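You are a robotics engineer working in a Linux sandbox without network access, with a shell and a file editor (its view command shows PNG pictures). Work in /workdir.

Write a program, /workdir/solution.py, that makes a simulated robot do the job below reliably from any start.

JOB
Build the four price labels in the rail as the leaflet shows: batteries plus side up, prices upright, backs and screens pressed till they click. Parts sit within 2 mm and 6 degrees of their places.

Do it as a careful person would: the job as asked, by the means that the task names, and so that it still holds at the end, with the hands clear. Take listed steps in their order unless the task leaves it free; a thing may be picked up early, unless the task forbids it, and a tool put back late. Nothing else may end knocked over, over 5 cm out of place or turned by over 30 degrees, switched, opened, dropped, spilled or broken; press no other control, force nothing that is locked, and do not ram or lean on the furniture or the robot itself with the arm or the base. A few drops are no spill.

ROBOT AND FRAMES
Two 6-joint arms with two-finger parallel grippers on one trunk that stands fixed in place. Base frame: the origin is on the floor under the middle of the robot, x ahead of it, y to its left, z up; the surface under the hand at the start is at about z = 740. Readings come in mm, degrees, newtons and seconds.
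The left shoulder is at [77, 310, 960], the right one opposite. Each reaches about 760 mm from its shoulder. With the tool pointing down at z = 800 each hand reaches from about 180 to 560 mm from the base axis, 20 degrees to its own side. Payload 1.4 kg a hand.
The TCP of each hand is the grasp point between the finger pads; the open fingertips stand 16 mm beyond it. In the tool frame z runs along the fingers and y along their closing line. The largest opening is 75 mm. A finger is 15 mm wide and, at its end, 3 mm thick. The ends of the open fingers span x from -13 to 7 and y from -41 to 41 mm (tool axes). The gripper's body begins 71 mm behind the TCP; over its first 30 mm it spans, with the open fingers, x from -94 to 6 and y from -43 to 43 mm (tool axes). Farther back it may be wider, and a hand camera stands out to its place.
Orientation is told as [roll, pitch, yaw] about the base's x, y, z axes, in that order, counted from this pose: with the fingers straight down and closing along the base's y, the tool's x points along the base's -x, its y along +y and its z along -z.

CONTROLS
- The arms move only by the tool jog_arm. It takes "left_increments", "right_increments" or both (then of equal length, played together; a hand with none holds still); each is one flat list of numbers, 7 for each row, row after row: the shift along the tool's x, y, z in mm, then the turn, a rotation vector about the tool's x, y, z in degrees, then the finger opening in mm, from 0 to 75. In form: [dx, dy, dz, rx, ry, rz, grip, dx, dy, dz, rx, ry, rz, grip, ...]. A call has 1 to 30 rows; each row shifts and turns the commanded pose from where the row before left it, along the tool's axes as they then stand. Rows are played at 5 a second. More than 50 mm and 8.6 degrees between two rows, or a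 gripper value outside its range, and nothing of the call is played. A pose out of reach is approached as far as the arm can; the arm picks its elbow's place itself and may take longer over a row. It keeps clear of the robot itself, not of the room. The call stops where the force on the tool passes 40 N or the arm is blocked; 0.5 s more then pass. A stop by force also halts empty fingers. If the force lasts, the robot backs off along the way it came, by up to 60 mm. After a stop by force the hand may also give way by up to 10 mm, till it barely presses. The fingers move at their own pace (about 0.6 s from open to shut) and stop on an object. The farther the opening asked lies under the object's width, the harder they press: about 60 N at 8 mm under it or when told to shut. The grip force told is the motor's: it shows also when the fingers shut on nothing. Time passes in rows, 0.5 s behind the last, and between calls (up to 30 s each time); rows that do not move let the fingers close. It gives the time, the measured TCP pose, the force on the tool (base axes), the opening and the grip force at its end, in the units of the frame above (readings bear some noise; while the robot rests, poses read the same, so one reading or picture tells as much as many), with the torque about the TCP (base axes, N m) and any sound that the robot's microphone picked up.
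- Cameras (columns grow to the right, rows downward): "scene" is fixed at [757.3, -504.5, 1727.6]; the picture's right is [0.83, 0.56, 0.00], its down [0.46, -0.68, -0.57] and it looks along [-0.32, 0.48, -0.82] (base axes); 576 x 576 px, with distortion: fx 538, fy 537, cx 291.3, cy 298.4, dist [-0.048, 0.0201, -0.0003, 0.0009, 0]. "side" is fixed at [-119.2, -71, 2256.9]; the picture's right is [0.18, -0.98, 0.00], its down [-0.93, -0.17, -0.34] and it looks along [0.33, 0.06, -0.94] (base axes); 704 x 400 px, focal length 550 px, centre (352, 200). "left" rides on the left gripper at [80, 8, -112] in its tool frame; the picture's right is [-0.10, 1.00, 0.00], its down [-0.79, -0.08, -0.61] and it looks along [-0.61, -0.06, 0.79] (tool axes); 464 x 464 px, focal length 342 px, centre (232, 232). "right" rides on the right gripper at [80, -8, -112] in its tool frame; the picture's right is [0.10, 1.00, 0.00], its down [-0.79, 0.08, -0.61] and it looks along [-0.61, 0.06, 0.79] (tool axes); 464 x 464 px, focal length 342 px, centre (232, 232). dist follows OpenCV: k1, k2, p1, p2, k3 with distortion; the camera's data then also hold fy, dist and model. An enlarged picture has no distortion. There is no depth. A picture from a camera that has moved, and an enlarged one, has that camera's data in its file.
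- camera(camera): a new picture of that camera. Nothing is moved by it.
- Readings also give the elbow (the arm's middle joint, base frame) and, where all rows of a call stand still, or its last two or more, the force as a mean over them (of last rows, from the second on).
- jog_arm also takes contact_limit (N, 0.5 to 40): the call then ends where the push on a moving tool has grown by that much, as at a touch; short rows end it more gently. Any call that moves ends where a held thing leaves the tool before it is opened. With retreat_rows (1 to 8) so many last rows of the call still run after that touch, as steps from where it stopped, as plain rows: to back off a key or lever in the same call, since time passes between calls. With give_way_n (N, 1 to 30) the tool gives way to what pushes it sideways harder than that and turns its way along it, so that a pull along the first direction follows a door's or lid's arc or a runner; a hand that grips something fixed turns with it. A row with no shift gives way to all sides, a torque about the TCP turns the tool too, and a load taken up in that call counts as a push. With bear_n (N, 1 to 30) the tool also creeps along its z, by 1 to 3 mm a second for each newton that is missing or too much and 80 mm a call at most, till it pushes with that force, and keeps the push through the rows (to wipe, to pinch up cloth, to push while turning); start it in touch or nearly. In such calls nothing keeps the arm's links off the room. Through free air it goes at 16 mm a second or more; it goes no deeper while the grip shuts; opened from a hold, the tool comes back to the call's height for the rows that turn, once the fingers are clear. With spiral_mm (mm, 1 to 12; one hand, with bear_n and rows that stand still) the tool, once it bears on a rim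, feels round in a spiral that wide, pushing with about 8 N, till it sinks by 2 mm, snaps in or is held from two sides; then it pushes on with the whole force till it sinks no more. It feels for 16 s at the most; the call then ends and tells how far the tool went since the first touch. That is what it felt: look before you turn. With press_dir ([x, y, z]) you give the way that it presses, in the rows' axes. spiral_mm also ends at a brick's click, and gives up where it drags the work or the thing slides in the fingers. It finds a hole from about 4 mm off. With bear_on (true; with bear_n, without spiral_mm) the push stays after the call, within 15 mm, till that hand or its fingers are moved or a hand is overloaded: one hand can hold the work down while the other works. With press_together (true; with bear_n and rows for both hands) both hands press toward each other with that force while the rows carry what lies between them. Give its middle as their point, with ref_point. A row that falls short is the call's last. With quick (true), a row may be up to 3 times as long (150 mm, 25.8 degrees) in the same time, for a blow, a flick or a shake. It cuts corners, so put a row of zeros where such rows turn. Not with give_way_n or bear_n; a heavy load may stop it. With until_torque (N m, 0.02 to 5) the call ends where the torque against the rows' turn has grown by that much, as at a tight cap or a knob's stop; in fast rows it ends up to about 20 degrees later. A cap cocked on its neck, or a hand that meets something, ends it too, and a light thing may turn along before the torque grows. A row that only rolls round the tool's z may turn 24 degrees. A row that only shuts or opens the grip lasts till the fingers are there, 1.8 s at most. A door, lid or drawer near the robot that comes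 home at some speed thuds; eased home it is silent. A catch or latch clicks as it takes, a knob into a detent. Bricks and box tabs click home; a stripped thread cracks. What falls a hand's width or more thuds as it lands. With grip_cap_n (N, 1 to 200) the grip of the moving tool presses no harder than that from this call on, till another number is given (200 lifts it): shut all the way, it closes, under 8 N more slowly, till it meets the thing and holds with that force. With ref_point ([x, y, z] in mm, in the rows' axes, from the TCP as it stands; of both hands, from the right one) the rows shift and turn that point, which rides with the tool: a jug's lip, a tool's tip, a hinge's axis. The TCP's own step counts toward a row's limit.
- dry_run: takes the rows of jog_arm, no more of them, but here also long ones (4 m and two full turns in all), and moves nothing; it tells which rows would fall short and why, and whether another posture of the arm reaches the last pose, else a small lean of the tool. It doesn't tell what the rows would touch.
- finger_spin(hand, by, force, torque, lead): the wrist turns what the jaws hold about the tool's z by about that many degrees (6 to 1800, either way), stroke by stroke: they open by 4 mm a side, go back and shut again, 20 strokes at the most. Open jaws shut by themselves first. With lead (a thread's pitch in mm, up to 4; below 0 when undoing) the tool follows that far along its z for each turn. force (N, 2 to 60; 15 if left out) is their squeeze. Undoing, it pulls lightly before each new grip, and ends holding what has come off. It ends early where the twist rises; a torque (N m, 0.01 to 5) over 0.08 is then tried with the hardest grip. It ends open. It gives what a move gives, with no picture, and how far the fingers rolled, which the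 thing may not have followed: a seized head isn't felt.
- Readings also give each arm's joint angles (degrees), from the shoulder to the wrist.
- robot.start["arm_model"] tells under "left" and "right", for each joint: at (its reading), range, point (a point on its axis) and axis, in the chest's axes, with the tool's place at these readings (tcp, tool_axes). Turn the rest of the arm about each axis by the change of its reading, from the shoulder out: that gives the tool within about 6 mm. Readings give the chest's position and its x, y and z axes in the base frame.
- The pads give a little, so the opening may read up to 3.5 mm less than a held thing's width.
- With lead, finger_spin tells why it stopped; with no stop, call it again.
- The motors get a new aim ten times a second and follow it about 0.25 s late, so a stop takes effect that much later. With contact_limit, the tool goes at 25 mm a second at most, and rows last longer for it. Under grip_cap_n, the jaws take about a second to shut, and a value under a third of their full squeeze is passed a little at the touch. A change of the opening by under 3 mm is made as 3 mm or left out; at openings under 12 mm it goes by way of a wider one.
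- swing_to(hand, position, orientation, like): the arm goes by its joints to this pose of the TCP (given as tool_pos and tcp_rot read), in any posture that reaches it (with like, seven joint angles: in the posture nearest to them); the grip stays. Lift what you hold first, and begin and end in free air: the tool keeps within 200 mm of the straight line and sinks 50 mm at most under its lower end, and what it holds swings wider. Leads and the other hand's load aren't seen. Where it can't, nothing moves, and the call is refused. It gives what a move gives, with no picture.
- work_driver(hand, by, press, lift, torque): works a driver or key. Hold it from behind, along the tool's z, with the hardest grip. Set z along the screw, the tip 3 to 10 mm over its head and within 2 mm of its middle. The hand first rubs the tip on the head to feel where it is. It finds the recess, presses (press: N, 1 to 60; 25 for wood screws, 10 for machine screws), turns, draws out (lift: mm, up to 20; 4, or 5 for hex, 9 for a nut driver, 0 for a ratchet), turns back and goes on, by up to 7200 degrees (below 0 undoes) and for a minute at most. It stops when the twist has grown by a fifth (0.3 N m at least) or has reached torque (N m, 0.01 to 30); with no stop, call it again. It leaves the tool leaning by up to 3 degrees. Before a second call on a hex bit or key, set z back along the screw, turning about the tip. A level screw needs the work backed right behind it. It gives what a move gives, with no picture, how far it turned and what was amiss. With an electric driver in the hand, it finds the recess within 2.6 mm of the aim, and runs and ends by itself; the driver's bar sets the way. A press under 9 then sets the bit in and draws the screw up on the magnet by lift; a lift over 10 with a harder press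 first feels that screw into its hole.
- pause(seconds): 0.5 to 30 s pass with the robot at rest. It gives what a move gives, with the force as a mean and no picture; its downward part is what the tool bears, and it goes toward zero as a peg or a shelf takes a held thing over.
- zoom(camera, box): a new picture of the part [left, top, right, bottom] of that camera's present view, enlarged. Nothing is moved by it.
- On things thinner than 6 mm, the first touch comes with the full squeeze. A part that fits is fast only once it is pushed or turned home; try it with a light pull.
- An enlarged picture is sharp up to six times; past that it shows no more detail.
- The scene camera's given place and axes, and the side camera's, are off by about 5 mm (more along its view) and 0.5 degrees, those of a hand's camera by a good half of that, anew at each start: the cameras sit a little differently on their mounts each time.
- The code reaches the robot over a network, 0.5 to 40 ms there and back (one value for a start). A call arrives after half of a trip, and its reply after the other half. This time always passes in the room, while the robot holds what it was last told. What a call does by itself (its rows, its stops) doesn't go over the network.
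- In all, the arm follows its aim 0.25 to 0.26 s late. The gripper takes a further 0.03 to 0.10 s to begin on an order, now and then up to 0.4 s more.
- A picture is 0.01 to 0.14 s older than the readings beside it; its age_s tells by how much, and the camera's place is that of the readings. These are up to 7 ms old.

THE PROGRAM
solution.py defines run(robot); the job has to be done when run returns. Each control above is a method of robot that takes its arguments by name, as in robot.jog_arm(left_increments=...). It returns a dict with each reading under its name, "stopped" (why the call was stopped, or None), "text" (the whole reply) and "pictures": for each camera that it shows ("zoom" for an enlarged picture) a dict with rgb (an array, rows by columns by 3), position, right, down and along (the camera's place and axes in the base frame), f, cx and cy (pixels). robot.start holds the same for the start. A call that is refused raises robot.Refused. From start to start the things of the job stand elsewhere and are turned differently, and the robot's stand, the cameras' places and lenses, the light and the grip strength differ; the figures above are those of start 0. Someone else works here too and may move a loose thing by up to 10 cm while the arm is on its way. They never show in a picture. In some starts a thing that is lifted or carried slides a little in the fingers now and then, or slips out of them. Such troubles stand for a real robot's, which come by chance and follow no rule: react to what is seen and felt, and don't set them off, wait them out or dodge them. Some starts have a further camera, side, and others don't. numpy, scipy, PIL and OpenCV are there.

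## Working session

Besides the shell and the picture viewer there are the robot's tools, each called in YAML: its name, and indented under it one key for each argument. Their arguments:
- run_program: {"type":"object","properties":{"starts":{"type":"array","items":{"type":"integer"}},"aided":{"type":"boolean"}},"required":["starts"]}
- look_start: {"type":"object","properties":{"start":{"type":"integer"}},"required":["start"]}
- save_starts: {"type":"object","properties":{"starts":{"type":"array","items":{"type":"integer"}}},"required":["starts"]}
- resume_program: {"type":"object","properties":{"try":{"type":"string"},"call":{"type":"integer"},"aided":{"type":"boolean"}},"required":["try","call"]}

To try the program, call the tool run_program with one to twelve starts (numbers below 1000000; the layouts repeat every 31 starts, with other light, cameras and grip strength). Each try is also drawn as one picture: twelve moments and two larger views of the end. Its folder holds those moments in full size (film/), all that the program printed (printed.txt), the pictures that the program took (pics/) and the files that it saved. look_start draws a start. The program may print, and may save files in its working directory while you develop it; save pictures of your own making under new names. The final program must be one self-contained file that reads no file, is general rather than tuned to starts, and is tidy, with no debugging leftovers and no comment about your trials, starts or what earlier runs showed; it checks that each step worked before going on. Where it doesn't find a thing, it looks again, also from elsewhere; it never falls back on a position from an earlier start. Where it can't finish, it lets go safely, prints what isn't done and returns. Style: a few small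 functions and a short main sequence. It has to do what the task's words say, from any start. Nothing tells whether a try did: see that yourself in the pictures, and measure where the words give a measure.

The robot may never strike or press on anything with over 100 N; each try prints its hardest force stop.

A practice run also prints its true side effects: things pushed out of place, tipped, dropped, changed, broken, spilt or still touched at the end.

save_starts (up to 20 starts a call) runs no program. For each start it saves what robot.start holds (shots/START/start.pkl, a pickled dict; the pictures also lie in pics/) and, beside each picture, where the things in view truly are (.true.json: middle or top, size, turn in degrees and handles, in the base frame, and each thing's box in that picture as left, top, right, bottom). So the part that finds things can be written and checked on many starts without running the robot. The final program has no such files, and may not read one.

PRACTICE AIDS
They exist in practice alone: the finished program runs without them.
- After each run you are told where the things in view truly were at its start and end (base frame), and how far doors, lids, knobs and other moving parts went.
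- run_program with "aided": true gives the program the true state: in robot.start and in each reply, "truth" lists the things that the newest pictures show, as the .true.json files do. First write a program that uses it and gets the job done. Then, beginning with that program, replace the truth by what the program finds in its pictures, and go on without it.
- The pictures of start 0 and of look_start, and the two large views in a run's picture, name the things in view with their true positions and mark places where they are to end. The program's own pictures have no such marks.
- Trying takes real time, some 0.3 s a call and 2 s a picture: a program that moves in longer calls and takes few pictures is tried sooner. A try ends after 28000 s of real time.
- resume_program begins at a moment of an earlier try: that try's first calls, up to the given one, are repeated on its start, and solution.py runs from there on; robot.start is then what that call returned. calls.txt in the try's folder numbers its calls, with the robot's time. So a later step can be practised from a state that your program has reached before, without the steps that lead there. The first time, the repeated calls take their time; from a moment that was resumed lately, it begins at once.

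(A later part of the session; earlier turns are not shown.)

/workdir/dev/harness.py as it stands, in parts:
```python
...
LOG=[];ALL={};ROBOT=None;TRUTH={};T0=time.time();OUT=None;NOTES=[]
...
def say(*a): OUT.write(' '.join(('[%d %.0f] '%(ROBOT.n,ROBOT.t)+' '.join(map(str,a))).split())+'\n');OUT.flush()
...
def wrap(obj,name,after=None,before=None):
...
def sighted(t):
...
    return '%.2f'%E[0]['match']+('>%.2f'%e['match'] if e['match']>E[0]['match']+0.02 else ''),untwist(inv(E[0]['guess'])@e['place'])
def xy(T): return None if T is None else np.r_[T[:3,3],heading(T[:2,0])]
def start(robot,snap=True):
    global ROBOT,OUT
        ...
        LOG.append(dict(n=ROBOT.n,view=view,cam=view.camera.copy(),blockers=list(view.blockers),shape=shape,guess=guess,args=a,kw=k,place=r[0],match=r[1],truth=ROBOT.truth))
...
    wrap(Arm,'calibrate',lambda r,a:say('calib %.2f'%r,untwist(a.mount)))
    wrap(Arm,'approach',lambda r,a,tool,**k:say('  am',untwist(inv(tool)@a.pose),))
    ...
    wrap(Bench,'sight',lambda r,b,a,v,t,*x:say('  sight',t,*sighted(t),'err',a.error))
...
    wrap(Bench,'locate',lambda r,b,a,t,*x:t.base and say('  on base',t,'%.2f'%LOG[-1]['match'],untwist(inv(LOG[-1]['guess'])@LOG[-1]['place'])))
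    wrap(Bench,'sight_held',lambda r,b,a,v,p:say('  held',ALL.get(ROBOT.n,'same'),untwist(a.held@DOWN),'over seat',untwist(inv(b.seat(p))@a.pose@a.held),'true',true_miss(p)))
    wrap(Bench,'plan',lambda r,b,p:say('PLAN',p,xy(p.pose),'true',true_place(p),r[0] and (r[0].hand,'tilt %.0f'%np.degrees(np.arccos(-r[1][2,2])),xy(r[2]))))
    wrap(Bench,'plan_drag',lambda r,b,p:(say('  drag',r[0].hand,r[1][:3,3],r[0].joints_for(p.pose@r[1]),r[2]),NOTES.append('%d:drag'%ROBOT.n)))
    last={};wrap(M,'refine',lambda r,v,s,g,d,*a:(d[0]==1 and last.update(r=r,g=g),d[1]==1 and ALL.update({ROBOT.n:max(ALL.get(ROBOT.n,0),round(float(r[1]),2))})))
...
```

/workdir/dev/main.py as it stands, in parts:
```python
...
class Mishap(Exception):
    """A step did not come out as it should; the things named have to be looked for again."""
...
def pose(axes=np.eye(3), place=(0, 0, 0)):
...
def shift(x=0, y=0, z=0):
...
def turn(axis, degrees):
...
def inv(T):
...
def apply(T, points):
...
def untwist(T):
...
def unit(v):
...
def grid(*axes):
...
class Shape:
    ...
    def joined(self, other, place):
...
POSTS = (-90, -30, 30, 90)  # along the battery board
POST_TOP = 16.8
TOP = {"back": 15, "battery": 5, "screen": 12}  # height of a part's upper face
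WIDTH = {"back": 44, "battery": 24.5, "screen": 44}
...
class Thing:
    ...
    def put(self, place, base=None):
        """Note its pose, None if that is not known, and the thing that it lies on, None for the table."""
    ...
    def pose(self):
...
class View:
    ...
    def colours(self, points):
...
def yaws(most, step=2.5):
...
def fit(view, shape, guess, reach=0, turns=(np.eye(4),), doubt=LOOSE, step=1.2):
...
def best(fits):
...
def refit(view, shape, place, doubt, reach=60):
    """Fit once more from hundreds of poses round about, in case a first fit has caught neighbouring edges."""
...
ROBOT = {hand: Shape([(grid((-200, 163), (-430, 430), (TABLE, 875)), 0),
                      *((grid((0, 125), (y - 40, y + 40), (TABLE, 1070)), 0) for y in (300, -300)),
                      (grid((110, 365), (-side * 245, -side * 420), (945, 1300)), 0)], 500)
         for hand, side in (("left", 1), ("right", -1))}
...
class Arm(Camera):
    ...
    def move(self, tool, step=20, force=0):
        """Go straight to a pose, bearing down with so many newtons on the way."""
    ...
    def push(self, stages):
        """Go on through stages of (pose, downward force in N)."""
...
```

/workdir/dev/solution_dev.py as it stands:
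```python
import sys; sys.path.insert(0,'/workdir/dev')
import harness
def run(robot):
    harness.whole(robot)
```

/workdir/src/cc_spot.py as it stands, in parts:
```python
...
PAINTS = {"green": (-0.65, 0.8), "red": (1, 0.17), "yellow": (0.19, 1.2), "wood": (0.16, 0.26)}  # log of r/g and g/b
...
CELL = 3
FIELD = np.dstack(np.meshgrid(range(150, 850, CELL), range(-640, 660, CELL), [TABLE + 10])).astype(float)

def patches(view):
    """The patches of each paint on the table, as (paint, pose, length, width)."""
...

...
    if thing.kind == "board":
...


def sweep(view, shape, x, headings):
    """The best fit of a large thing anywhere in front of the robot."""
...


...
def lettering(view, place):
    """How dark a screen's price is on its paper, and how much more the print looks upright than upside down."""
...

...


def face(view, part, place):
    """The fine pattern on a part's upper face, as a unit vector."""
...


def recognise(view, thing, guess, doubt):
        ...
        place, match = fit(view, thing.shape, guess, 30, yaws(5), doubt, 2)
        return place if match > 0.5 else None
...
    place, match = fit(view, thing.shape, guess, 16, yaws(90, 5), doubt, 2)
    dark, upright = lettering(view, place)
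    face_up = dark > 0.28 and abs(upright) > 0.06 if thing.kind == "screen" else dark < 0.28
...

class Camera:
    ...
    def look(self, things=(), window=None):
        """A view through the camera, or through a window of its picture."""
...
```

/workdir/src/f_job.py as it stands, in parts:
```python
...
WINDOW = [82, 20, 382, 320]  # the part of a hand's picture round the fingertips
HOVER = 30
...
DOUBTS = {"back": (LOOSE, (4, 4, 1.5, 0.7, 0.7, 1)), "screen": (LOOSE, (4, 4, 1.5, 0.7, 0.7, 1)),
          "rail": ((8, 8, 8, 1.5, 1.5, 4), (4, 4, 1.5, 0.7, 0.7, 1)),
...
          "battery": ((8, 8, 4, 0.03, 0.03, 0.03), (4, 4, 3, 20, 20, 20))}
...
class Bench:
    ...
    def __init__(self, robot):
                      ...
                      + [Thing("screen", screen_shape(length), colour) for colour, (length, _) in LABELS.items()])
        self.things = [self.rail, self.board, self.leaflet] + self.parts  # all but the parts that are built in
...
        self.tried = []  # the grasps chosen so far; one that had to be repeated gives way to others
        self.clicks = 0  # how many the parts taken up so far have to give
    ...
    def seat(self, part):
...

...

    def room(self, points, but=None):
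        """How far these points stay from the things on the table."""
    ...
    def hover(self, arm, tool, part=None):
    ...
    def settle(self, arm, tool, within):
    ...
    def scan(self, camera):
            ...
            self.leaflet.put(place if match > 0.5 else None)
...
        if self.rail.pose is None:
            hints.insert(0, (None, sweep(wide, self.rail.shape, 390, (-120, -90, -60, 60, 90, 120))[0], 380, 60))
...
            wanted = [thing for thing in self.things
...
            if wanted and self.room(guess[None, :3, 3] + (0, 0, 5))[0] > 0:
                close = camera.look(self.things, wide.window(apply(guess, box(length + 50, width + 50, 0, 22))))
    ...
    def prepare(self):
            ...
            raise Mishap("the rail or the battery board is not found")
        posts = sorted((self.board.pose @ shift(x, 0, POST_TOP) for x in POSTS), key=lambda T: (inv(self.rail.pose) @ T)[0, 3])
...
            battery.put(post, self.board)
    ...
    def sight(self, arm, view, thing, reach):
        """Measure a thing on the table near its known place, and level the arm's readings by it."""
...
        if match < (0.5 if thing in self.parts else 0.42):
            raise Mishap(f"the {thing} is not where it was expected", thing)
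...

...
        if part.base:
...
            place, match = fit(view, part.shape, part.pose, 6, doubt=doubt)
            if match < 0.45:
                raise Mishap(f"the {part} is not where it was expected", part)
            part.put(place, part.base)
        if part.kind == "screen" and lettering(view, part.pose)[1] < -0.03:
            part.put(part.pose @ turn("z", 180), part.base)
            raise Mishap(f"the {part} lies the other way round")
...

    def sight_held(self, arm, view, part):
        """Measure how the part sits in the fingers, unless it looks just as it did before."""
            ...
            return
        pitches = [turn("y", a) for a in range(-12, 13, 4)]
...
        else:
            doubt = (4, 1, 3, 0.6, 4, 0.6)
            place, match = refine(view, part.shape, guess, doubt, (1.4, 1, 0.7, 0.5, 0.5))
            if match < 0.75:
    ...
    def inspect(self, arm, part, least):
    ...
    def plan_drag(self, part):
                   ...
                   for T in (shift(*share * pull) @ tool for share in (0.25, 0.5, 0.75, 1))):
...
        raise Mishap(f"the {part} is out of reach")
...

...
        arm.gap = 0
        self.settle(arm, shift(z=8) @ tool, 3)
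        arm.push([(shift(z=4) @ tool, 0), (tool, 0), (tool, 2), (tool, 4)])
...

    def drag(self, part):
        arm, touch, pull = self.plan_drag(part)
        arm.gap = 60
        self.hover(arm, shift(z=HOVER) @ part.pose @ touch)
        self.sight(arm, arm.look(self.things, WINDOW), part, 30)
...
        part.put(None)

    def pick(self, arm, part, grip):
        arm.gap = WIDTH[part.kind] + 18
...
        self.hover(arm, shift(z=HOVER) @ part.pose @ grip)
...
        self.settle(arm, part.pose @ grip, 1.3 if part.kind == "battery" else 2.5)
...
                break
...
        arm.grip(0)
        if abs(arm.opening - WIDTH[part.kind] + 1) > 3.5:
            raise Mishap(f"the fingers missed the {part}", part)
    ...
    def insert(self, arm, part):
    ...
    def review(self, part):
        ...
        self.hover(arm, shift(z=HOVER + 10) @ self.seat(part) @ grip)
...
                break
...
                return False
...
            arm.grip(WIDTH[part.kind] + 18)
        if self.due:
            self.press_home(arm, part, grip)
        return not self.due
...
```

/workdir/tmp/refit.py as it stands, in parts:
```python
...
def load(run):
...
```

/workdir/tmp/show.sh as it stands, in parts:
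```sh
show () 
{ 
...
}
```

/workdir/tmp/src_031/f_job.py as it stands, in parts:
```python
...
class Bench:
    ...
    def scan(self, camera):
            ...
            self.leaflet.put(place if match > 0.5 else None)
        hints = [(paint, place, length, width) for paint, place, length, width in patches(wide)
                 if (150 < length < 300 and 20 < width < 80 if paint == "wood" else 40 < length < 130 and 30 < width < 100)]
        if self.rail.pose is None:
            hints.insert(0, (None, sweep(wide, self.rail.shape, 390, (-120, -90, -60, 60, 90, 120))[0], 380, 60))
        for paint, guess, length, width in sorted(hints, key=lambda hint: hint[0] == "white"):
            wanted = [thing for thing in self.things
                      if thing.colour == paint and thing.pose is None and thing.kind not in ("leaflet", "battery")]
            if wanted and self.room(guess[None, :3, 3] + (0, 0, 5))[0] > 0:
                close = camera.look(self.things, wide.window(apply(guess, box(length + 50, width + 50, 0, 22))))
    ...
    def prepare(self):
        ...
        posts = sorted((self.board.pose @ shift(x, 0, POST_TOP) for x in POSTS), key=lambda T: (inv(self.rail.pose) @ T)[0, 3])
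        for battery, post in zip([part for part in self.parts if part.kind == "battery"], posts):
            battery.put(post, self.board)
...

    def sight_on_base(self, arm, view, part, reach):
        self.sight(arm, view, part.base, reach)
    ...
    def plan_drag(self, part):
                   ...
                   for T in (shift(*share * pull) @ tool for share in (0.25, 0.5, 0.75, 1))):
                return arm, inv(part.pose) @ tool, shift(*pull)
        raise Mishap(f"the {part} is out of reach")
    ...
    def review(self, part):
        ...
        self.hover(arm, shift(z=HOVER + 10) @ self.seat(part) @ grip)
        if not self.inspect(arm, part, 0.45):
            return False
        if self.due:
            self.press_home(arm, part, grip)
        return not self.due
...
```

```bash
cd /workdir; python - <<'E'
p='src/f_job.py';s=open(p).read()
s=s.replace('''          "board": ((8, 8, 8, 0.03, 0.03, 4), (4, 4, 1.5, 20, 20, 1)),''','''          "board": ((8, 8, 8, 1, 1, 4), (4, 4, 1.5, 1, 1, 1)),''')
s=s.replace('''        before, after = DOUBTS[thing.kind]
        place, match = fit(view, thing.shape, thing.pose, reach, yaws(10 * (reach > 20 and before[5] > 1)), before)
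        place, match = best([(place, match), refit(view, thing.shape, place, before)])
''','''        shape, (before, after) = thing.shape, DOUBTS[thing.kind]
        for battery in self.on_board() * (thing is self.board):
            shape = shape.joined(battery.shape, battery.place)
        place, match = fit(view, shape, thing.pose, reach, yaws(10 * (reach > 20 and before[5] > 1)), before)
        place, match = best([(place, match), refit(view, shape, place, before)])
''')
s=s.replace('''    def room(self, points, but=None):''','''    def on_board(self):
        return [thing for thing in self.things if thing.base is self.board]

    def room(self, points, but=None):''')
a=s.index('    def sight_on_base');b=s.index('    def sight_held')
s=s[:a]+'''    def locate(self, arm, part, reach):
        """Measure where a part lies, together with what it lies on, and make sure that it is the right way up."""
        view = arm.look([thing for thing in self.things if thing not in self.on_board() + [self.board]], WINDOW)
        self.sight(arm, view, part.base or part, reach)
        if part.base:
            doubt = (4, 4, 0.3, 0.1, 0.1, 0.01) if part.base is self.board else (4, 4, 2, 4, 4, 4)
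            place, match = fit(view, part.shape, part.pose, 6, doubt=doubt)
            if match < 0.45:
                raise Mishap(f"the {part} is not where it was expected", part)
            part.put(place, part.base)
        if part.kind == "screen" and lettering(view, part.pose)[1] < -0.03:
            part.put(part.pose @ turn("z", 180), part.base)
            raise Mishap(f"the {part} lies the other way round")
        if part.kind == "battery" and plus_sign(view, part.pose) < PLUS:
            raise Mishap(f"the {part} shows no plus sign", part)

'''+s[b:]
s=s.replace('''        if part.kind == "battery":  # too small to show its distance
            place, match = fit(view, part.shape, guess, 4, doubt=(4, 1, 0.01, 0.01, 0.01, 0.01), step=0.8)
            place[:3, 3] = eye + unit(place[:3, 3] - eye) * np.linalg.norm(guess[:3, 3] - eye)
        else:
            doubt, pitches = (4, 1, 3, 0.6, 4, 0.6), [turn("y", a) for a in range(-12, 13, 4)]
''','''        pitches = [turn("y", a) for a in range(-12, 13, 4)]
        if part.kind == "battery":  # too small to show its distance, or its lean at all closely
            place, match = fit(view, part.shape, guess, 10, pitches, (4, 1, 0.01, 1, 4, 0.01), 0.8)
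            place = pose(guess[:3, :3], eye + unit(place[:3, 3] - eye) * np.linalg.norm(guess[:3, 3] - eye))
        else:
            doubt = (4, 1, 3, 0.6, 4, 0.6)
''')
a=s.index('    def drag(self, part):');b=s.index('        arm.grip(0)\n')
s=s[:a]+'''    def slide(self, arm, tool, pull):
        """Set the shut fingertips down at this pose and draw them along with what lies under them."""
        arm.gap = 0
        self.settle(arm, shift(z=8) @ tool, 3)
        arm.push([(shift(z=4) @ tool, 0), (tool, 0), (tool, 2), (tool, 4)])
        arm.move(shift(*pull) @ tool, min(8, np.linalg.norm(pull) / 4), force=4)
        arm.move(shift(z=40) @ shift(*pull) @ tool)

    def drag(self, part):
        arm, touch, pull = self.plan_drag(part)
        arm.gap = 60
        self.hover(arm, shift(z=HOVER) @ part.pose @ touch)
        self.sight(arm, arm.look(self.things, WINDOW), part, 30)
        self.slide(arm, part.pose @ touch, pull)
        part.put(None)

    def pick(self, arm, part, grip):
        arm.gap = WIDTH[part.kind] + 18
        if part.base is self.board:  # a post leaves room for the fingertips under the battery
            grip = shift(z=-2) @ grip
        self.hover(arm, shift(z=HOVER) @ part.pose @ grip)
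        self.locate(arm, part, 30)
        self.settle(arm, part.pose @ grip, 1.3 if part.kind == "battery" else 2.5)
        for _ in range(3 * (part.kind == "battery")):
            self.locate(arm, part, 6)
            if (np.abs(untwist(inv(part.pose) @ arm.pose)[:3] - grip[:3, 3]) < (2, 3, 1.8)).all():
                break
            self.settle(arm, part.pose @ grip, 1.3)
'''+s[b:]
s=s.replace("return arm, inv(part.pose) @ tool, shift(*pull)","return arm, inv(part.pose) @ tool, pull")
s=s.replace('''        if not self.inspect(arm, part, 0.45):
            return False
        if self.due:
''','''        for nudges in range(3):
            if self.inspect(arm, part, 0.45):
                break
            way = (self.seat(part) - part.pose)[:3, 3] * (1, 1, 0) if part.base else None
            if part.kind != "battery" or way is None or np.linalg.norm(way) > 10 or nudges == 2:
                return False
            self.slide(arm, shift(*-way) @ self.seat(part) @ shift(z=TOP["battery"] + 2) @ grip, way + 3 * unit(way))
            arm.grip(WIDTH[part.kind] + 18)
        if self.due:
''')
# lost batteries
s=s.replace('''        hints = [(paint, place, length, width) for paint, place, length, width in patches(wide)
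                 if (150 < length < 300 and 20 < width < 80 if paint == "wood" else 40 < length < 130 and 30 < width < 100)]
        if self.rail.pose is None:
            hints.insert(0, (None, sweep(wide, self.rail.shape, 390, (-120, -90, -60, 60, 90, 120))[0], 380, 60))
        for paint, guess, length, width in sorted(hints, key=lambda hint: hint[0] == "white"):
            wanted = [thing for thing in self.things
                      if thing.colour == paint and thing.pose is None and thing.kind not in ("leaflet", "battery")]
''','''        hints = sorted(patches(wide), key=lambda hint: hint[0] == "white")
        if self.rail.pose is None:
            hints.insert(0, (None, sweep(wide, self.rail.shape, 390, (-120, -90, -60, 60, 90, 120))[0], 380, 60))
        for paint, guess, length, width in hints:
            wanted = [thing for thing in self.things
                      if thing.base is None and thing.pose is None and could_be(thing, paint, length, width)]
''')
s=s.replace('''        self.things = [self.rail, self.board, self.leaflet] + self.parts  # all but the parts that are built in
''','''        self.things = [self.rail, self.board, self.leaflet] + self.parts  # all but the parts that are built in
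        for battery in self.parts[4:8]:
            battery.base, battery.place = self.board, np.eye(4)
''')
s=s.replace('''        for battery, post in zip([part for part in self.parts if part.kind == "battery"], posts):''','''        for battery, post in zip(self.on_board(), posts):''')
open(p,'w').write(s)

p='src/cc_spot.py';s=open(p).read()
s=s.replace('''def sweep(''','''def could_be(thing, paint, length, width):
    """Whether a patch has the paint and about the size of a thing."""
    if thing.kind == "battery":
        return paint == "white" and 12 < width and length < 42
    if thing.kind == "board":
        return paint == "wood" and 150 < length < 300 and 20 < width < 80
    if thing.kind in TOP:
        return paint == thing.colour and 40 < length < 130 and 30 < width < 100
    return thing.kind == "rail" and paint is None


def sweep(''')
s=s.replace('''def face(''','''def plus_sign(view, place):
    """How much darker a battery's upper face is near its middle than round it."""
    points = grid(np.arange(-9, 9, 0.3), np.arange(-9, 9, 0.3), [TOP["battery"]])
    grey, radius = view.colours(apply(place, points)).sum(1), np.hypot(*points[:, :2].T)
    return 1 - np.percentile(grey[radius < 4], 10) / np.median(grey[(6 < radius) & (radius < 9)])


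def face(''')
s=s.replace('''    place, match = fit(view, thing.shape, guess, 16, yaws(90, 5), doubt, 2)
''','''    if thing.kind == "battery":
        place, match = fit(view, thing.shape, guess, 16, doubt=doubt)
        return place if match > 0.55 and plus_sign(view, place) > PLUS else None
    place, match = fit(view, thing.shape, guess, 16, yaws(90, 5), doubt, 2)
''')
s=s.replace("CELL = 3\n","PLUS = 0.15  # the least darkness of a battery's plus sign\nCELL = 3\n")
open(p,'w').write(s)

p='dev/harness.py';s=open(p).read()
s=s.replace("""    wrap(Bench,'sight_on_base',lambda r,b,a,v,t,*x:say('  on base',t,""","""    wrap(M,'plus_sign',lambda r,*a:say('  plus %.2f'%r))
    wrap(Bench,'slide',before=lambda b,a,t,p:(say('  slide',p),np.linalg.norm(p)<20 and NOTES.append('%d:nudge'%ROBOT.n)))
    wrap(Bench,'locate',lambda r,b,a,t,*x:t.base and say('  on base',t,""")
s=s.replace("r[2][:3,3]),NOTES","r[2]),NOTES")
s=s.replace("E=[e for e in LOG if e['n']==ROBOT.n and e['shape'] is t.shape];e=max(E,key=lambda e:e['match'])","E=LOG[-2:];e=max(E,key=lambda e:e['match'])")
s=s.replace("    wrap(M,'fit',fitted)\n","    wrap(M,'fit',fitted);wrap(M,'refit',fitted)\n")
s=s.replace("return '%.2f'%E[0]['match']+('>%.2f'%e['match'] if len(E)>1 else '')","return '%.2f'%E[0]['match']+('>%.2f'%e['match'] if e['match']>E[0]['match']+0.02 else '')")
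open(p,'w').write(s)
E
./build.sh; cat > tmp/plus.py <<'E'
import sys;sys.path[:0]=['dev','tmp']
from batset import *
R=pickle.load(open('tmp/batset.pkl','rb'));o=[]
for c in R:
    b=c['bat'];v=use(b);o.append((plus_sign(v,b['place']),plus_sign(v,b['place']@shift(0,0,0)@np.diag([.4,.4,1,1])@shift(19,0,0))))
print(np.sort(np.array(o),0).T.round(2).tolist())
E
python tmp/plus.py
```

```text
[[0.32, 0.36, 0.4, 0.4, 0.49, 0.52, 0.52, 0.52, 0.54, 0.55, 0.55, 0.56, 0.56, 0.56, 0.57, 0.57, 0.57, 0.58, 0.58, 0.59, 0.59, 0.59, 0.6, 0.61, 0.62, 0.62, 0.62, 0.63, 0.63, 0.63, 0.64, 0.64, 0.65, 0.66, 0.66, 0.66, 0.67, 0.67, 0.68, 0.69, 0.72], [-0.01, 0.0, 0.0, 0.0, 0.0, 0.01, 0.01, 0.01, 0.01, 0.01, 0.01, 0.01, 0.01, 0.01, 0.01, 0.01, 0.01, 0.01, 0.01, 0.01, 0.01, 0.02, 0.02, 0.02, 0.02, 0.02, 0.02, 0.02, 0.03, 0.03, 0.04, 0.04, 0.04, 0.04, 0.05, 0.05, 0.05, 0.06, 0.08, 0.16, 0.17]]
```

```bash
cd /workdir; python - <<'E'
p='src/f_job.py';s=open(p).read()
s=s.replace('''        for battery in self.parts[4:8]:
            battery.base, battery.place = self.board, np.eye(4)
''','''        for battery, x in zip([part for part in self.parts if part.kind == "battery"], POSTS):
            battery.base, battery.place = self.board, shift(x, 0, POST_TOP)
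''')
s=s.replace('''        posts = sorted((self.board.pose @ shift(x, 0, POST_TOP) for x in POSTS), key=lambda T: (inv(self.rail.pose) @ T)[0, 3])
''','''        posts = sorted((battery.pose for battery in self.on_board()), key=lambda T: (inv(self.rail.pose) @ T)[0, 3])
''')
open(p,'w').write(s)
p='src/cc_spot.py';s=open(p).read()
s=s.replace("        return place if match > 0.5 else None\n","        return place @ turn(\"z\", 180 * (place[1, 0] > 0)) if match > 0.5 else None\n")
open(p,'w').write(s)
E
./build.sh; python -c "
import sys;sys.path[:0]=['dev','tmp']
import harness"; cp dev/solution_dev.py solution.py
```

```text
(no output)
```

run_program:
  starts: [118,96,123,130]
  aided: true

```text
start 118: the program ran to its end; ended at 776 s after 372 calls; force stops 0; side effects: none; picture: runs/033_start118/film.png
truly, at the start (base frame, mm): label rail middle [471.0, -8.0, 751.0], turned -90.0 degrees; coin battery middle [606.0, 71.0, 759.0], turned -95.0 degrees; coin battery middle [600.0, 11.0, 759.0], turned -95.0 degrees; coin battery middle [595.0, -49.0, 759.0], turned -95.0 degrees; coin battery middle [589.0, -109.0, 759.0], turned -95.0 degrees; green label back middle [547.0, 461.0, 751.0], turned 108.0 degrees; green label screen middle [516.0, -386.0, 746.0], turned 110.0 degrees; white label back middle [519.0, 299.0, 751.0], turned 73.0 degrees; white label screen middle [497.0, -489.0, 746.0], turned -108.0 degrees; red label back middle [296.0, 444.0, 751.0], turned 63.0 degrees; red label screen middle [299.0, -67.0, 746.0], turned 98.0 degrees; yellow label back middle [724.0, 360.0, 751.0], turned 118.0 degrees; yellow label screen middle [488.0, -282.0, 746.0], turned -133.0 degrees; battery board middle [598.0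, -19.0, 748.0], turned -95.0 degrees
truly, at the end (base frame, mm): label rail middle [471.0, -8.0, 751.0], turned -90.0 degrees; coin battery middle [471.0, 142.0, 774.0], turned -166.0 degrees; coin battery middle [471.0, 38.0, 774.0], turned -135.0 degrees; coin battery middle [471.0, -60.0, 774.0], turned -30.0 degrees; coin battery middle [471.0, -152.0, 774.0], turned -98.0 degrees; green label back middle [471.0, 142.0, 767.0], turned 89.0 degrees; green label screen middle [471.0, 142.0, 777.0], turned -91.0 degrees; white label back middle [471.0, 38.0, 767.0], turned -90.0 degrees; white label screen middle [471.0, 38.0, 777.0], turned -90.0 degrees; red label back middle [471.0, -60.0, 767.0], turned 90.0 degrees; red label screen middle [471.0, -60.0, 777.0], turned -91.0 degrees; yellow label back middle [471.0, -152.0, 767.0], turned -90.0 degrees; yellow label screen middle [471.0, -152.0, 777.0], turned -91.0 degrees
117:drag; 122:yellow back is not where it was expected.; 126:review back; 133:drag; 225:review battery; 362:review screen; 365:press | 118 pictures, 750 s

start 96: the program ran to its end; ended at 645 s after 316 calls; force stops 0; side effects: none; picture: runs/033_start96/film.png
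truly, at the start (base frame, mm): label rail middle [471.0, -58.0, 751.0], turned -90.0 degrees; coin battery middle [594.0, 85.0, 759.0], turned -92.0 degrees; coin battery middle [592.0, 25.0, 759.0], turned -92.0 degrees; coin battery middle [591.0, -35.0, 759.0], turned -92.0 degrees; coin battery middle [589.0, -95.0, 759.0], turned -92.0 degrees; green label back middle [583.0, 232.0, 751.0], turned 178.0 degrees; green label screen middle [305.0, -79.0, 746.0], turned 8.0 degrees; white label back middle [469.0, 416.0, 751.0], turned -86.0 degrees; white label screen middle [533.0, -347.0, 746.0], turned 6.0 degrees; red label back middle [604.0, 360.0, 751.0], turned 166.0 degrees; red label screen middle [445.0, -444.0, 746.0], turned 136.0 degrees; yellow label back middle [457.0, 243.0, 751.0], turned -160.0 degrees; yellow label screen middle [311.0, -306.0, 746.0], turned 128.0 degrees; battery board middle [591.0, -5.0, 748.0], turned -92.0 degrees; leaflet middle [746.0, -124.0, 873.0], turned -88.0 degrees
truly, at the end (base frame, mm): label rail middle [471.0, -58.0, 751.0], turned -90.0 degrees; coin battery middle [471.0, 92.0, 774.0], turned -153.0 degrees; coin battery middle [471.0, -12.0, 774.0], turned -152.0 degrees; coin battery middle [472.0, -110.0, 774.0], turned -16.0 degrees; coin battery middle [471.0, -202.0, 774.0], turned -29.0 degrees; green label back middle [471.0, 92.0, 767.0], turned 90.0 degrees; green label screen middle [471.0, 92.0, 777.0], turned -90.0 degrees; white label back middle [471.0, -12.0, 767.0], turned 90.0 degrees; white label screen middle [471.0, -12.0, 777.0], turned -90.0 degrees; red label back middle [471.0, -110.0, 767.0], turned -90.0 degrees; red label screen middle [471.0, -110.0, 777.0], turned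 -91.0 degrees; yellow label back middle [471.0, -202.0, 767.0], turned -90.0 degrees; yellow label screen middle [471.0, -202.0, 777.0], turned -90.0 degrees
53:review back; 56:press | 91 pictures, 642 s

start 123: the program ran to its end; ended at 617 s after 318 calls; force stops 0; side effects: none; picture: runs/033_start123/film.png
truly, at the start (base frame, mm): label rail middle [430.0, -75.0, 751.0], turned -89.0 degrees; coin battery middle [515.0, 3.0, 759.0], turned -88.0 degrees; coin battery middle [517.0, -57.0, 759.0], turned -88.0 degrees; coin battery middle [519.0, -117.0, 759.0], turned -88.0 degrees; coin battery middle [520.0, -177.0, 759.0], turned -88.0 degrees; green label back middle [440.0, 231.0, 751.0], turned -173.0 degrees; green label screen middle [248.0, -351.0, 746.0], turned -126.0 degrees; white label back middle [421.0, 336.0, 751.0], turned -66.0 degrees; white label screen middle [629.0, -388.0, 746.0], turned 26.0 degrees; red label back middle [297.0, 288.0, 751.0], turned 159.0 degrees; red label screen middle [383.0, -378.0, 746.0], turned -101.0 degrees; yellow label back middle [246.0, 40.0, 751.0], turned -35.0 degrees; yellow label screen middle [547.0, -535.0, 746.0], turned -13.0 degrees; battery board middle [518.0, -87.0, 748.0], turned -88.0 degrees
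truly, at the end (base frame, mm): label rail middle [430.0, -75.0, 751.0], turned -89.0 degrees; coin battery middle [429.0, -29.0, 774.0], turned -133.0 degrees; coin battery middle [430.0, -126.0, 774.0], turned -117.0 degrees; coin battery middle [432.0, -219.0, 774.0], turned -94.0 degrees; green label back middle [427.0, 75.0, 767.0], turned 90.0 degrees; green label screen middle [427.0, 75.0, 777.0], turned -90.0 degrees; white label back middle [429.0, -29.0, 767.0], turned -89.0 degrees; white label screen middle [429.0, -29.0, 777.0], turned -90.0 degrees; red label back middle [430.0, -127.0, 767.0], turned -90.0 degrees; red label screen middle [430.0, -127.0, 777.0], turned -89.0 degrees; yellow label back middle [432.0, -219.0, 767.0], turned -90.0 degrees; yellow label screen middle [432.0, -219.0, 777.0], turned -90.0 degrees; battery board middle [517.0, -87.0, 748.0], turned -89.0 degrees
129:review back; 132:press | 92 pictures, 629 s

start 130: the program ran to its end; ended at 661 s after 344 calls; force stops 0; side effects: none; picture: runs/033_start130/film.png
truly, at the start (base frame, mm): label rail middle [382.0, 69.0, 751.0], turned 88.0 degrees; coin battery middle [523.0, 116.0, 759.0], turned -90.0 degrees; coin battery middle [523.0, 56.0, 759.0], turned -90.0 degrees; coin battery middle [523.0, -4.0, 759.0], turned -90.0 degrees; coin battery middle [523.0, -64.0, 759.0], turned -90.0 degrees; green label back middle [380.0, 506.0, 751.0], turned -44.0 degrees; green label screen middle [269.0, -268.0, 746.0], turned 69.0 degrees; white label back middle [582.0, 545.0, 751.0], turned -163.0 degrees; white label screen middle [511.0, -161.0, 746.0], turned -96.0 degrees; red label back middle [212.0, 358.0, 751.0], turned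 -78.0 degrees; red label screen middle [646.0, -316.0, 746.0], turned -81.0 degrees; yellow label back middle [517.0, 463.0, 751.0], turned -175.0 degrees; yellow label screen middle [395.0, -352.0, 746.0], turned -112.0 degrees; battery board middle [523.0, 26.0, 748.0], turned -90.0 degrees; leaflet middle [677.0, 111.0, 873.0], turned -83.0 degrees
truly, at the end (base frame, mm): label rail middle [382.0, 69.0, 751.0], turned 88.0 degrees; coin battery middle [388.0, 213.0, 774.0], turned -65.0 degrees; coin battery middle [385.0, 121.0, 774.0], turned -49.0 degrees; coin battery middle [380.0, 24.0, 774.0], turned -154.0 degrees; coin battery middle [376.0, -81.0, 774.0], turned -137.0 degrees; green label back middle [376.0, -80.0, 767.0], turned -92.0 degrees; green label screen middle [189.0, -268.0, 746.0], turned 69.0 degrees; white label back middle [380.0, 23.0, 767.0], turned 87.0 degrees; white label screen middle [511.0, -161.0, 746.0], turned -96.0 degrees; red label back middle [384.0, 121.0, 767.0], turned -93.0 degrees; red label screen middle [646.0, -316.0, 746.0], turned -81.0 degrees; yellow label back middle [388.0, 213.0, 767.0], turned 87.0 degrees; yellow label screen middle [395.0, -352.0, 746.0], turned -112.0 degrees; end cap middle [393.0, -607.0, 754.0], turned 0.0 degrees
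55:review back; 60:press; 87:drag; 227:green screen is not where it was expected.; 229:review screen; 232:press; 246:fingers missed green screen.; 251:drag; 254:green screen is not where it was expected.; 256:review screen; 265:fingers missed green screen.; 270:drag; 273:green screen is not where it was expected.; 275:review screen | 97 pictures, 595 s
```

```bash
cd /workdir; source tmp/show.sh; show 033_start130 218 275 170; grep "!!" runs/033_start130/log.txt | tail -8 | cut -c1-200
```

```text
[218 427] held same [ 0.8 -0.2 12.6 0. -0. 180. ] over seat [ 0.3 0.5 8.8 0.3 -0.1 0. ] true [ 1.2 -1.9 8. -151. 1. ]
[218 427] sight rail 0.73 [-0.4 0.1 0.2 -0.4 -0. 0.2] err [ 0.1 0.4 0.2 1.8 1. 1.1 4.4 -4.4 2. ]
[219 429] push 3 off [ 0.2 0.1 -3.9 -0.3 0.6 0.9] F [2.8, -1.5, 11.5]
[223 434] sight rail 0.68 [ 0.8 -0.6 1.8 0.4 -0. 0.1] err [ 0.1 0.3 0.2 1.9 1.1 1.2 4.3 -4.5 1.1]
[223 434] inspect True due 0 0.69 [-0.1 0.3 0.1 -0. 0. -0. ] true [ 0.1 -1. 0. -153. 0. ]
[223 434] PLAN green label's screen [ 264.4 -277.7 739.9 69.2] true [([269.0, -268.0, 746.0], 69.0, 0)] ('right', 'tilt 0', None)
[226 449] am [ 1.7 0.9 0.1 0. -0.1 0.2]
[227 449] !! Mishap: the green label's screen is not where it was expected.
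[227 449] scan scene ["green label's screen"]
[228 449] scan side ["green label's screen"]
[229 449] review green label's screen
[231 456] am [-0.4 -0.1 1.2 0.1 -0.1 0.1]
[232 456] sight rail 0.68 [-1.1 1. -0.1 0.2 0.3 -0. ] err [ 0.3 0. 0.1 -0.4 0.2 -0.2 -4.7 -10.6 -0.4]
[232 456] inspect True due 1 0.47 [ 0.3 -0.6 -0.3 -0. 0. -0. ] true [-193.5 181.1 -31. -19. 0. ]
[233 460] am [-0.1 -0.5 1.7 -0.2 0.2 -0.1]
[234 462] push 10 off [-3.1 1.4 6.5 -0.5 -0.8 0.4] F [0.0, 0.9, 10.2]
[235 463] push 16 off [-3.5 2. 7.5 -0.5 -0.8 0.4] F [-2.0, -0.7, 15.9]
[236 464] push 22 off [-4. 2.3 8.4 -0.6 -0.8 0.4] F [0.6, 1.3, 22.5]
[237 465] push 28 off [-4.1 2.8 9. -0.7 -0.8 0.4] F [-0.8, -0.5, 27.8]
[238 466] push 34 off [-2.9 5.3 14.3 -1.3 -0.3 0.3] F [-0.9, 0.8, 30.8]
[239 468] push 0 off [-1.3 1.5 5.4 -0.4 -0.4 0.5] F [-1.5, 0.1, 3.0]
[241 470] PLAN green label's screen [370.7 -88.9 771. 87.7] true [([189.0, -268.0, 746.0], 69.0, 0)] ('right', 'tilt 10', None)
[243 474] am [-1.1 0.5 -2.3 0.2 0.1 -0.3]
[244 474] sight rail 0.60 [ 1.3 -1.2 -0.7 -0. -0. -0.2] err [ 0.3 0.1 0.1 -0.5 0.1 -0.3 -4.9 -10.9 0.3]
[244 474] on base green label's screen 0.83 [-6.4 1.1 -0.6 0. 2.4 0.4]
[245 479] am [ 1.1 -0.3 0.2 -0.1 0.2 0.3]
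[246 480] grip 23.0
[246 480] !! Mishap: the fingers missed the green label's screen.
[249 484] scan scene ["green label's screen"]
[251 484] found green label's screen 0.92 [ 182.3 -282.4 742.7 69.1] true [([189.0, -268.0, 746.0], 69.0, 0)]
[251 484] PLAN green label's screen [ 182.3 -282.4 740. 69.1] true [([189.0, -268.0, 746.0], 69.0, 0)] None
[251 484] drag right [ 2. -2.7 28.6] [ 8.4 13.7 149.1 27. 3.2 26. ] [140. 0. 0.]
[253 492] am [ 1.1 1.3 -0.3 -0.2 -0.2 -0.1]
[254 492] !! Mishap: the green label's screen is not where it was expected.
[254 492] scan scene ["green label's screen"]
[255 492] scan side ["green label's screen"]
[256 492] review green label's screen
[258 502] am [-0.8 -0.6 2.5 -0.1 -0.2 -0.2]
[259 502] sight rail 0.68 [-1.3 1.4 0.2 0.4 0.2 0.2] err [ 0.3 0.1 0.1 -0.6 0.2 -0.1 -5. -10.8 0.3]
[259 502] inspect False due 1 0.45 [ 0.3 -0.5 -0.2 -0. 0. -0. ] true [-193.5 181.1 -31. -19. 0. ]
[259 502] PLAN green label's screen [369.5 -94.5 773.2 87.8] true [([189.0, -268.0, 746.0], 69.0, 0)] ('right', 'tilt 10', None)
[261 507] am [ 0.1 -0.4 -1.1 -0.2 0. -0. ]
[262 507] sight rail 0.68 [-0.3 0.8 -0.5 -0.4 0.3 0. ] err [ 0.3 0. 0.1 -0.7 0.1 -0.1 -4.8 -10.9 0.2]
[262 507] on base green label's screen 0.75 [-0.2 -1.8 -0. -0.9 0.5 -0.3]
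[263 511] am [ 1. 1.3 2.1 -0.1 0.1 -0.1]
[264 514] am [-0.6 0.1 -0.4 0.2 -0.1 0.1]
[265 515] grip 0.0
[265 515] !! Mishap: the fingers missed the green label's screen.
[268 519] scan scene ["green label's screen"]
[270 519] found green label's screen 0.92 [ 182.3 -282.3 742.7 69.1] true [([189.0, -268.0, 746.0], 69.0, 0)]
[270 519] PLAN green label's screen [ 182.3 -282.3 740. 69.1] true [([189.0, -268.0, 746.0], 69.0, 0)] None
[270 519] drag right [ 2. -2.7 28.6] [ 8.4 13.7 149.1 27.2 3.2 25.9] [140. 0. 0.]
[272 527] am [-1.3 1.1 -1.6 0.1 -0.2 0.3]
[273 527] !! Mishap: the green label's screen is not where it was expected.
[273 527] scan scene ["green label's screen"]
[274 527] scan side ["green label's screen"]
[275 527] review green label's screen
[246 480] !! Mishap: the fingers missed the green label's screen.
[254 492] !! Mishap: the green label's screen is not where it was expected.
[265 515] !! Mishap: the fingers missed the green label's screen.
[273 527] !! Mishap: the green label's screen is not where it was expected.
[293 567] !! Mishap: the fingers missed the green label's screen.
[317 611] !! Mishap: the fingers missed the green label's screen.
[340 652] !! Mishap: the fingers missed the green label's screen.
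[343 656] !! Not built in: green label's screen, white label's screen, red label's screen, yellow label's screen
```

```bash
cd /workdir; python tmp/ov.py 033_start130 3 400 227 229 231 243 254 256 2>&1 | tail -1; python - <<'E'
import pickle,sys;sys.path[:0]=['dev','tmp']
L=pickle.load(open('runs/033_start130/fits.pkl','rb'));print(sorted({e['n'] for e in L if 220<e['n']<280}))
E
```

```text
IndexError: list index out of range
[223, 227, 232, 244, 251, 254, 259, 262, 270, 273, 278]
```

```bash
cd /workdir; python tmp/ov.py 033_start130 3 400 227 232 244 251 254 259 2>&1 | tail -1
```

```text
(no output)
```

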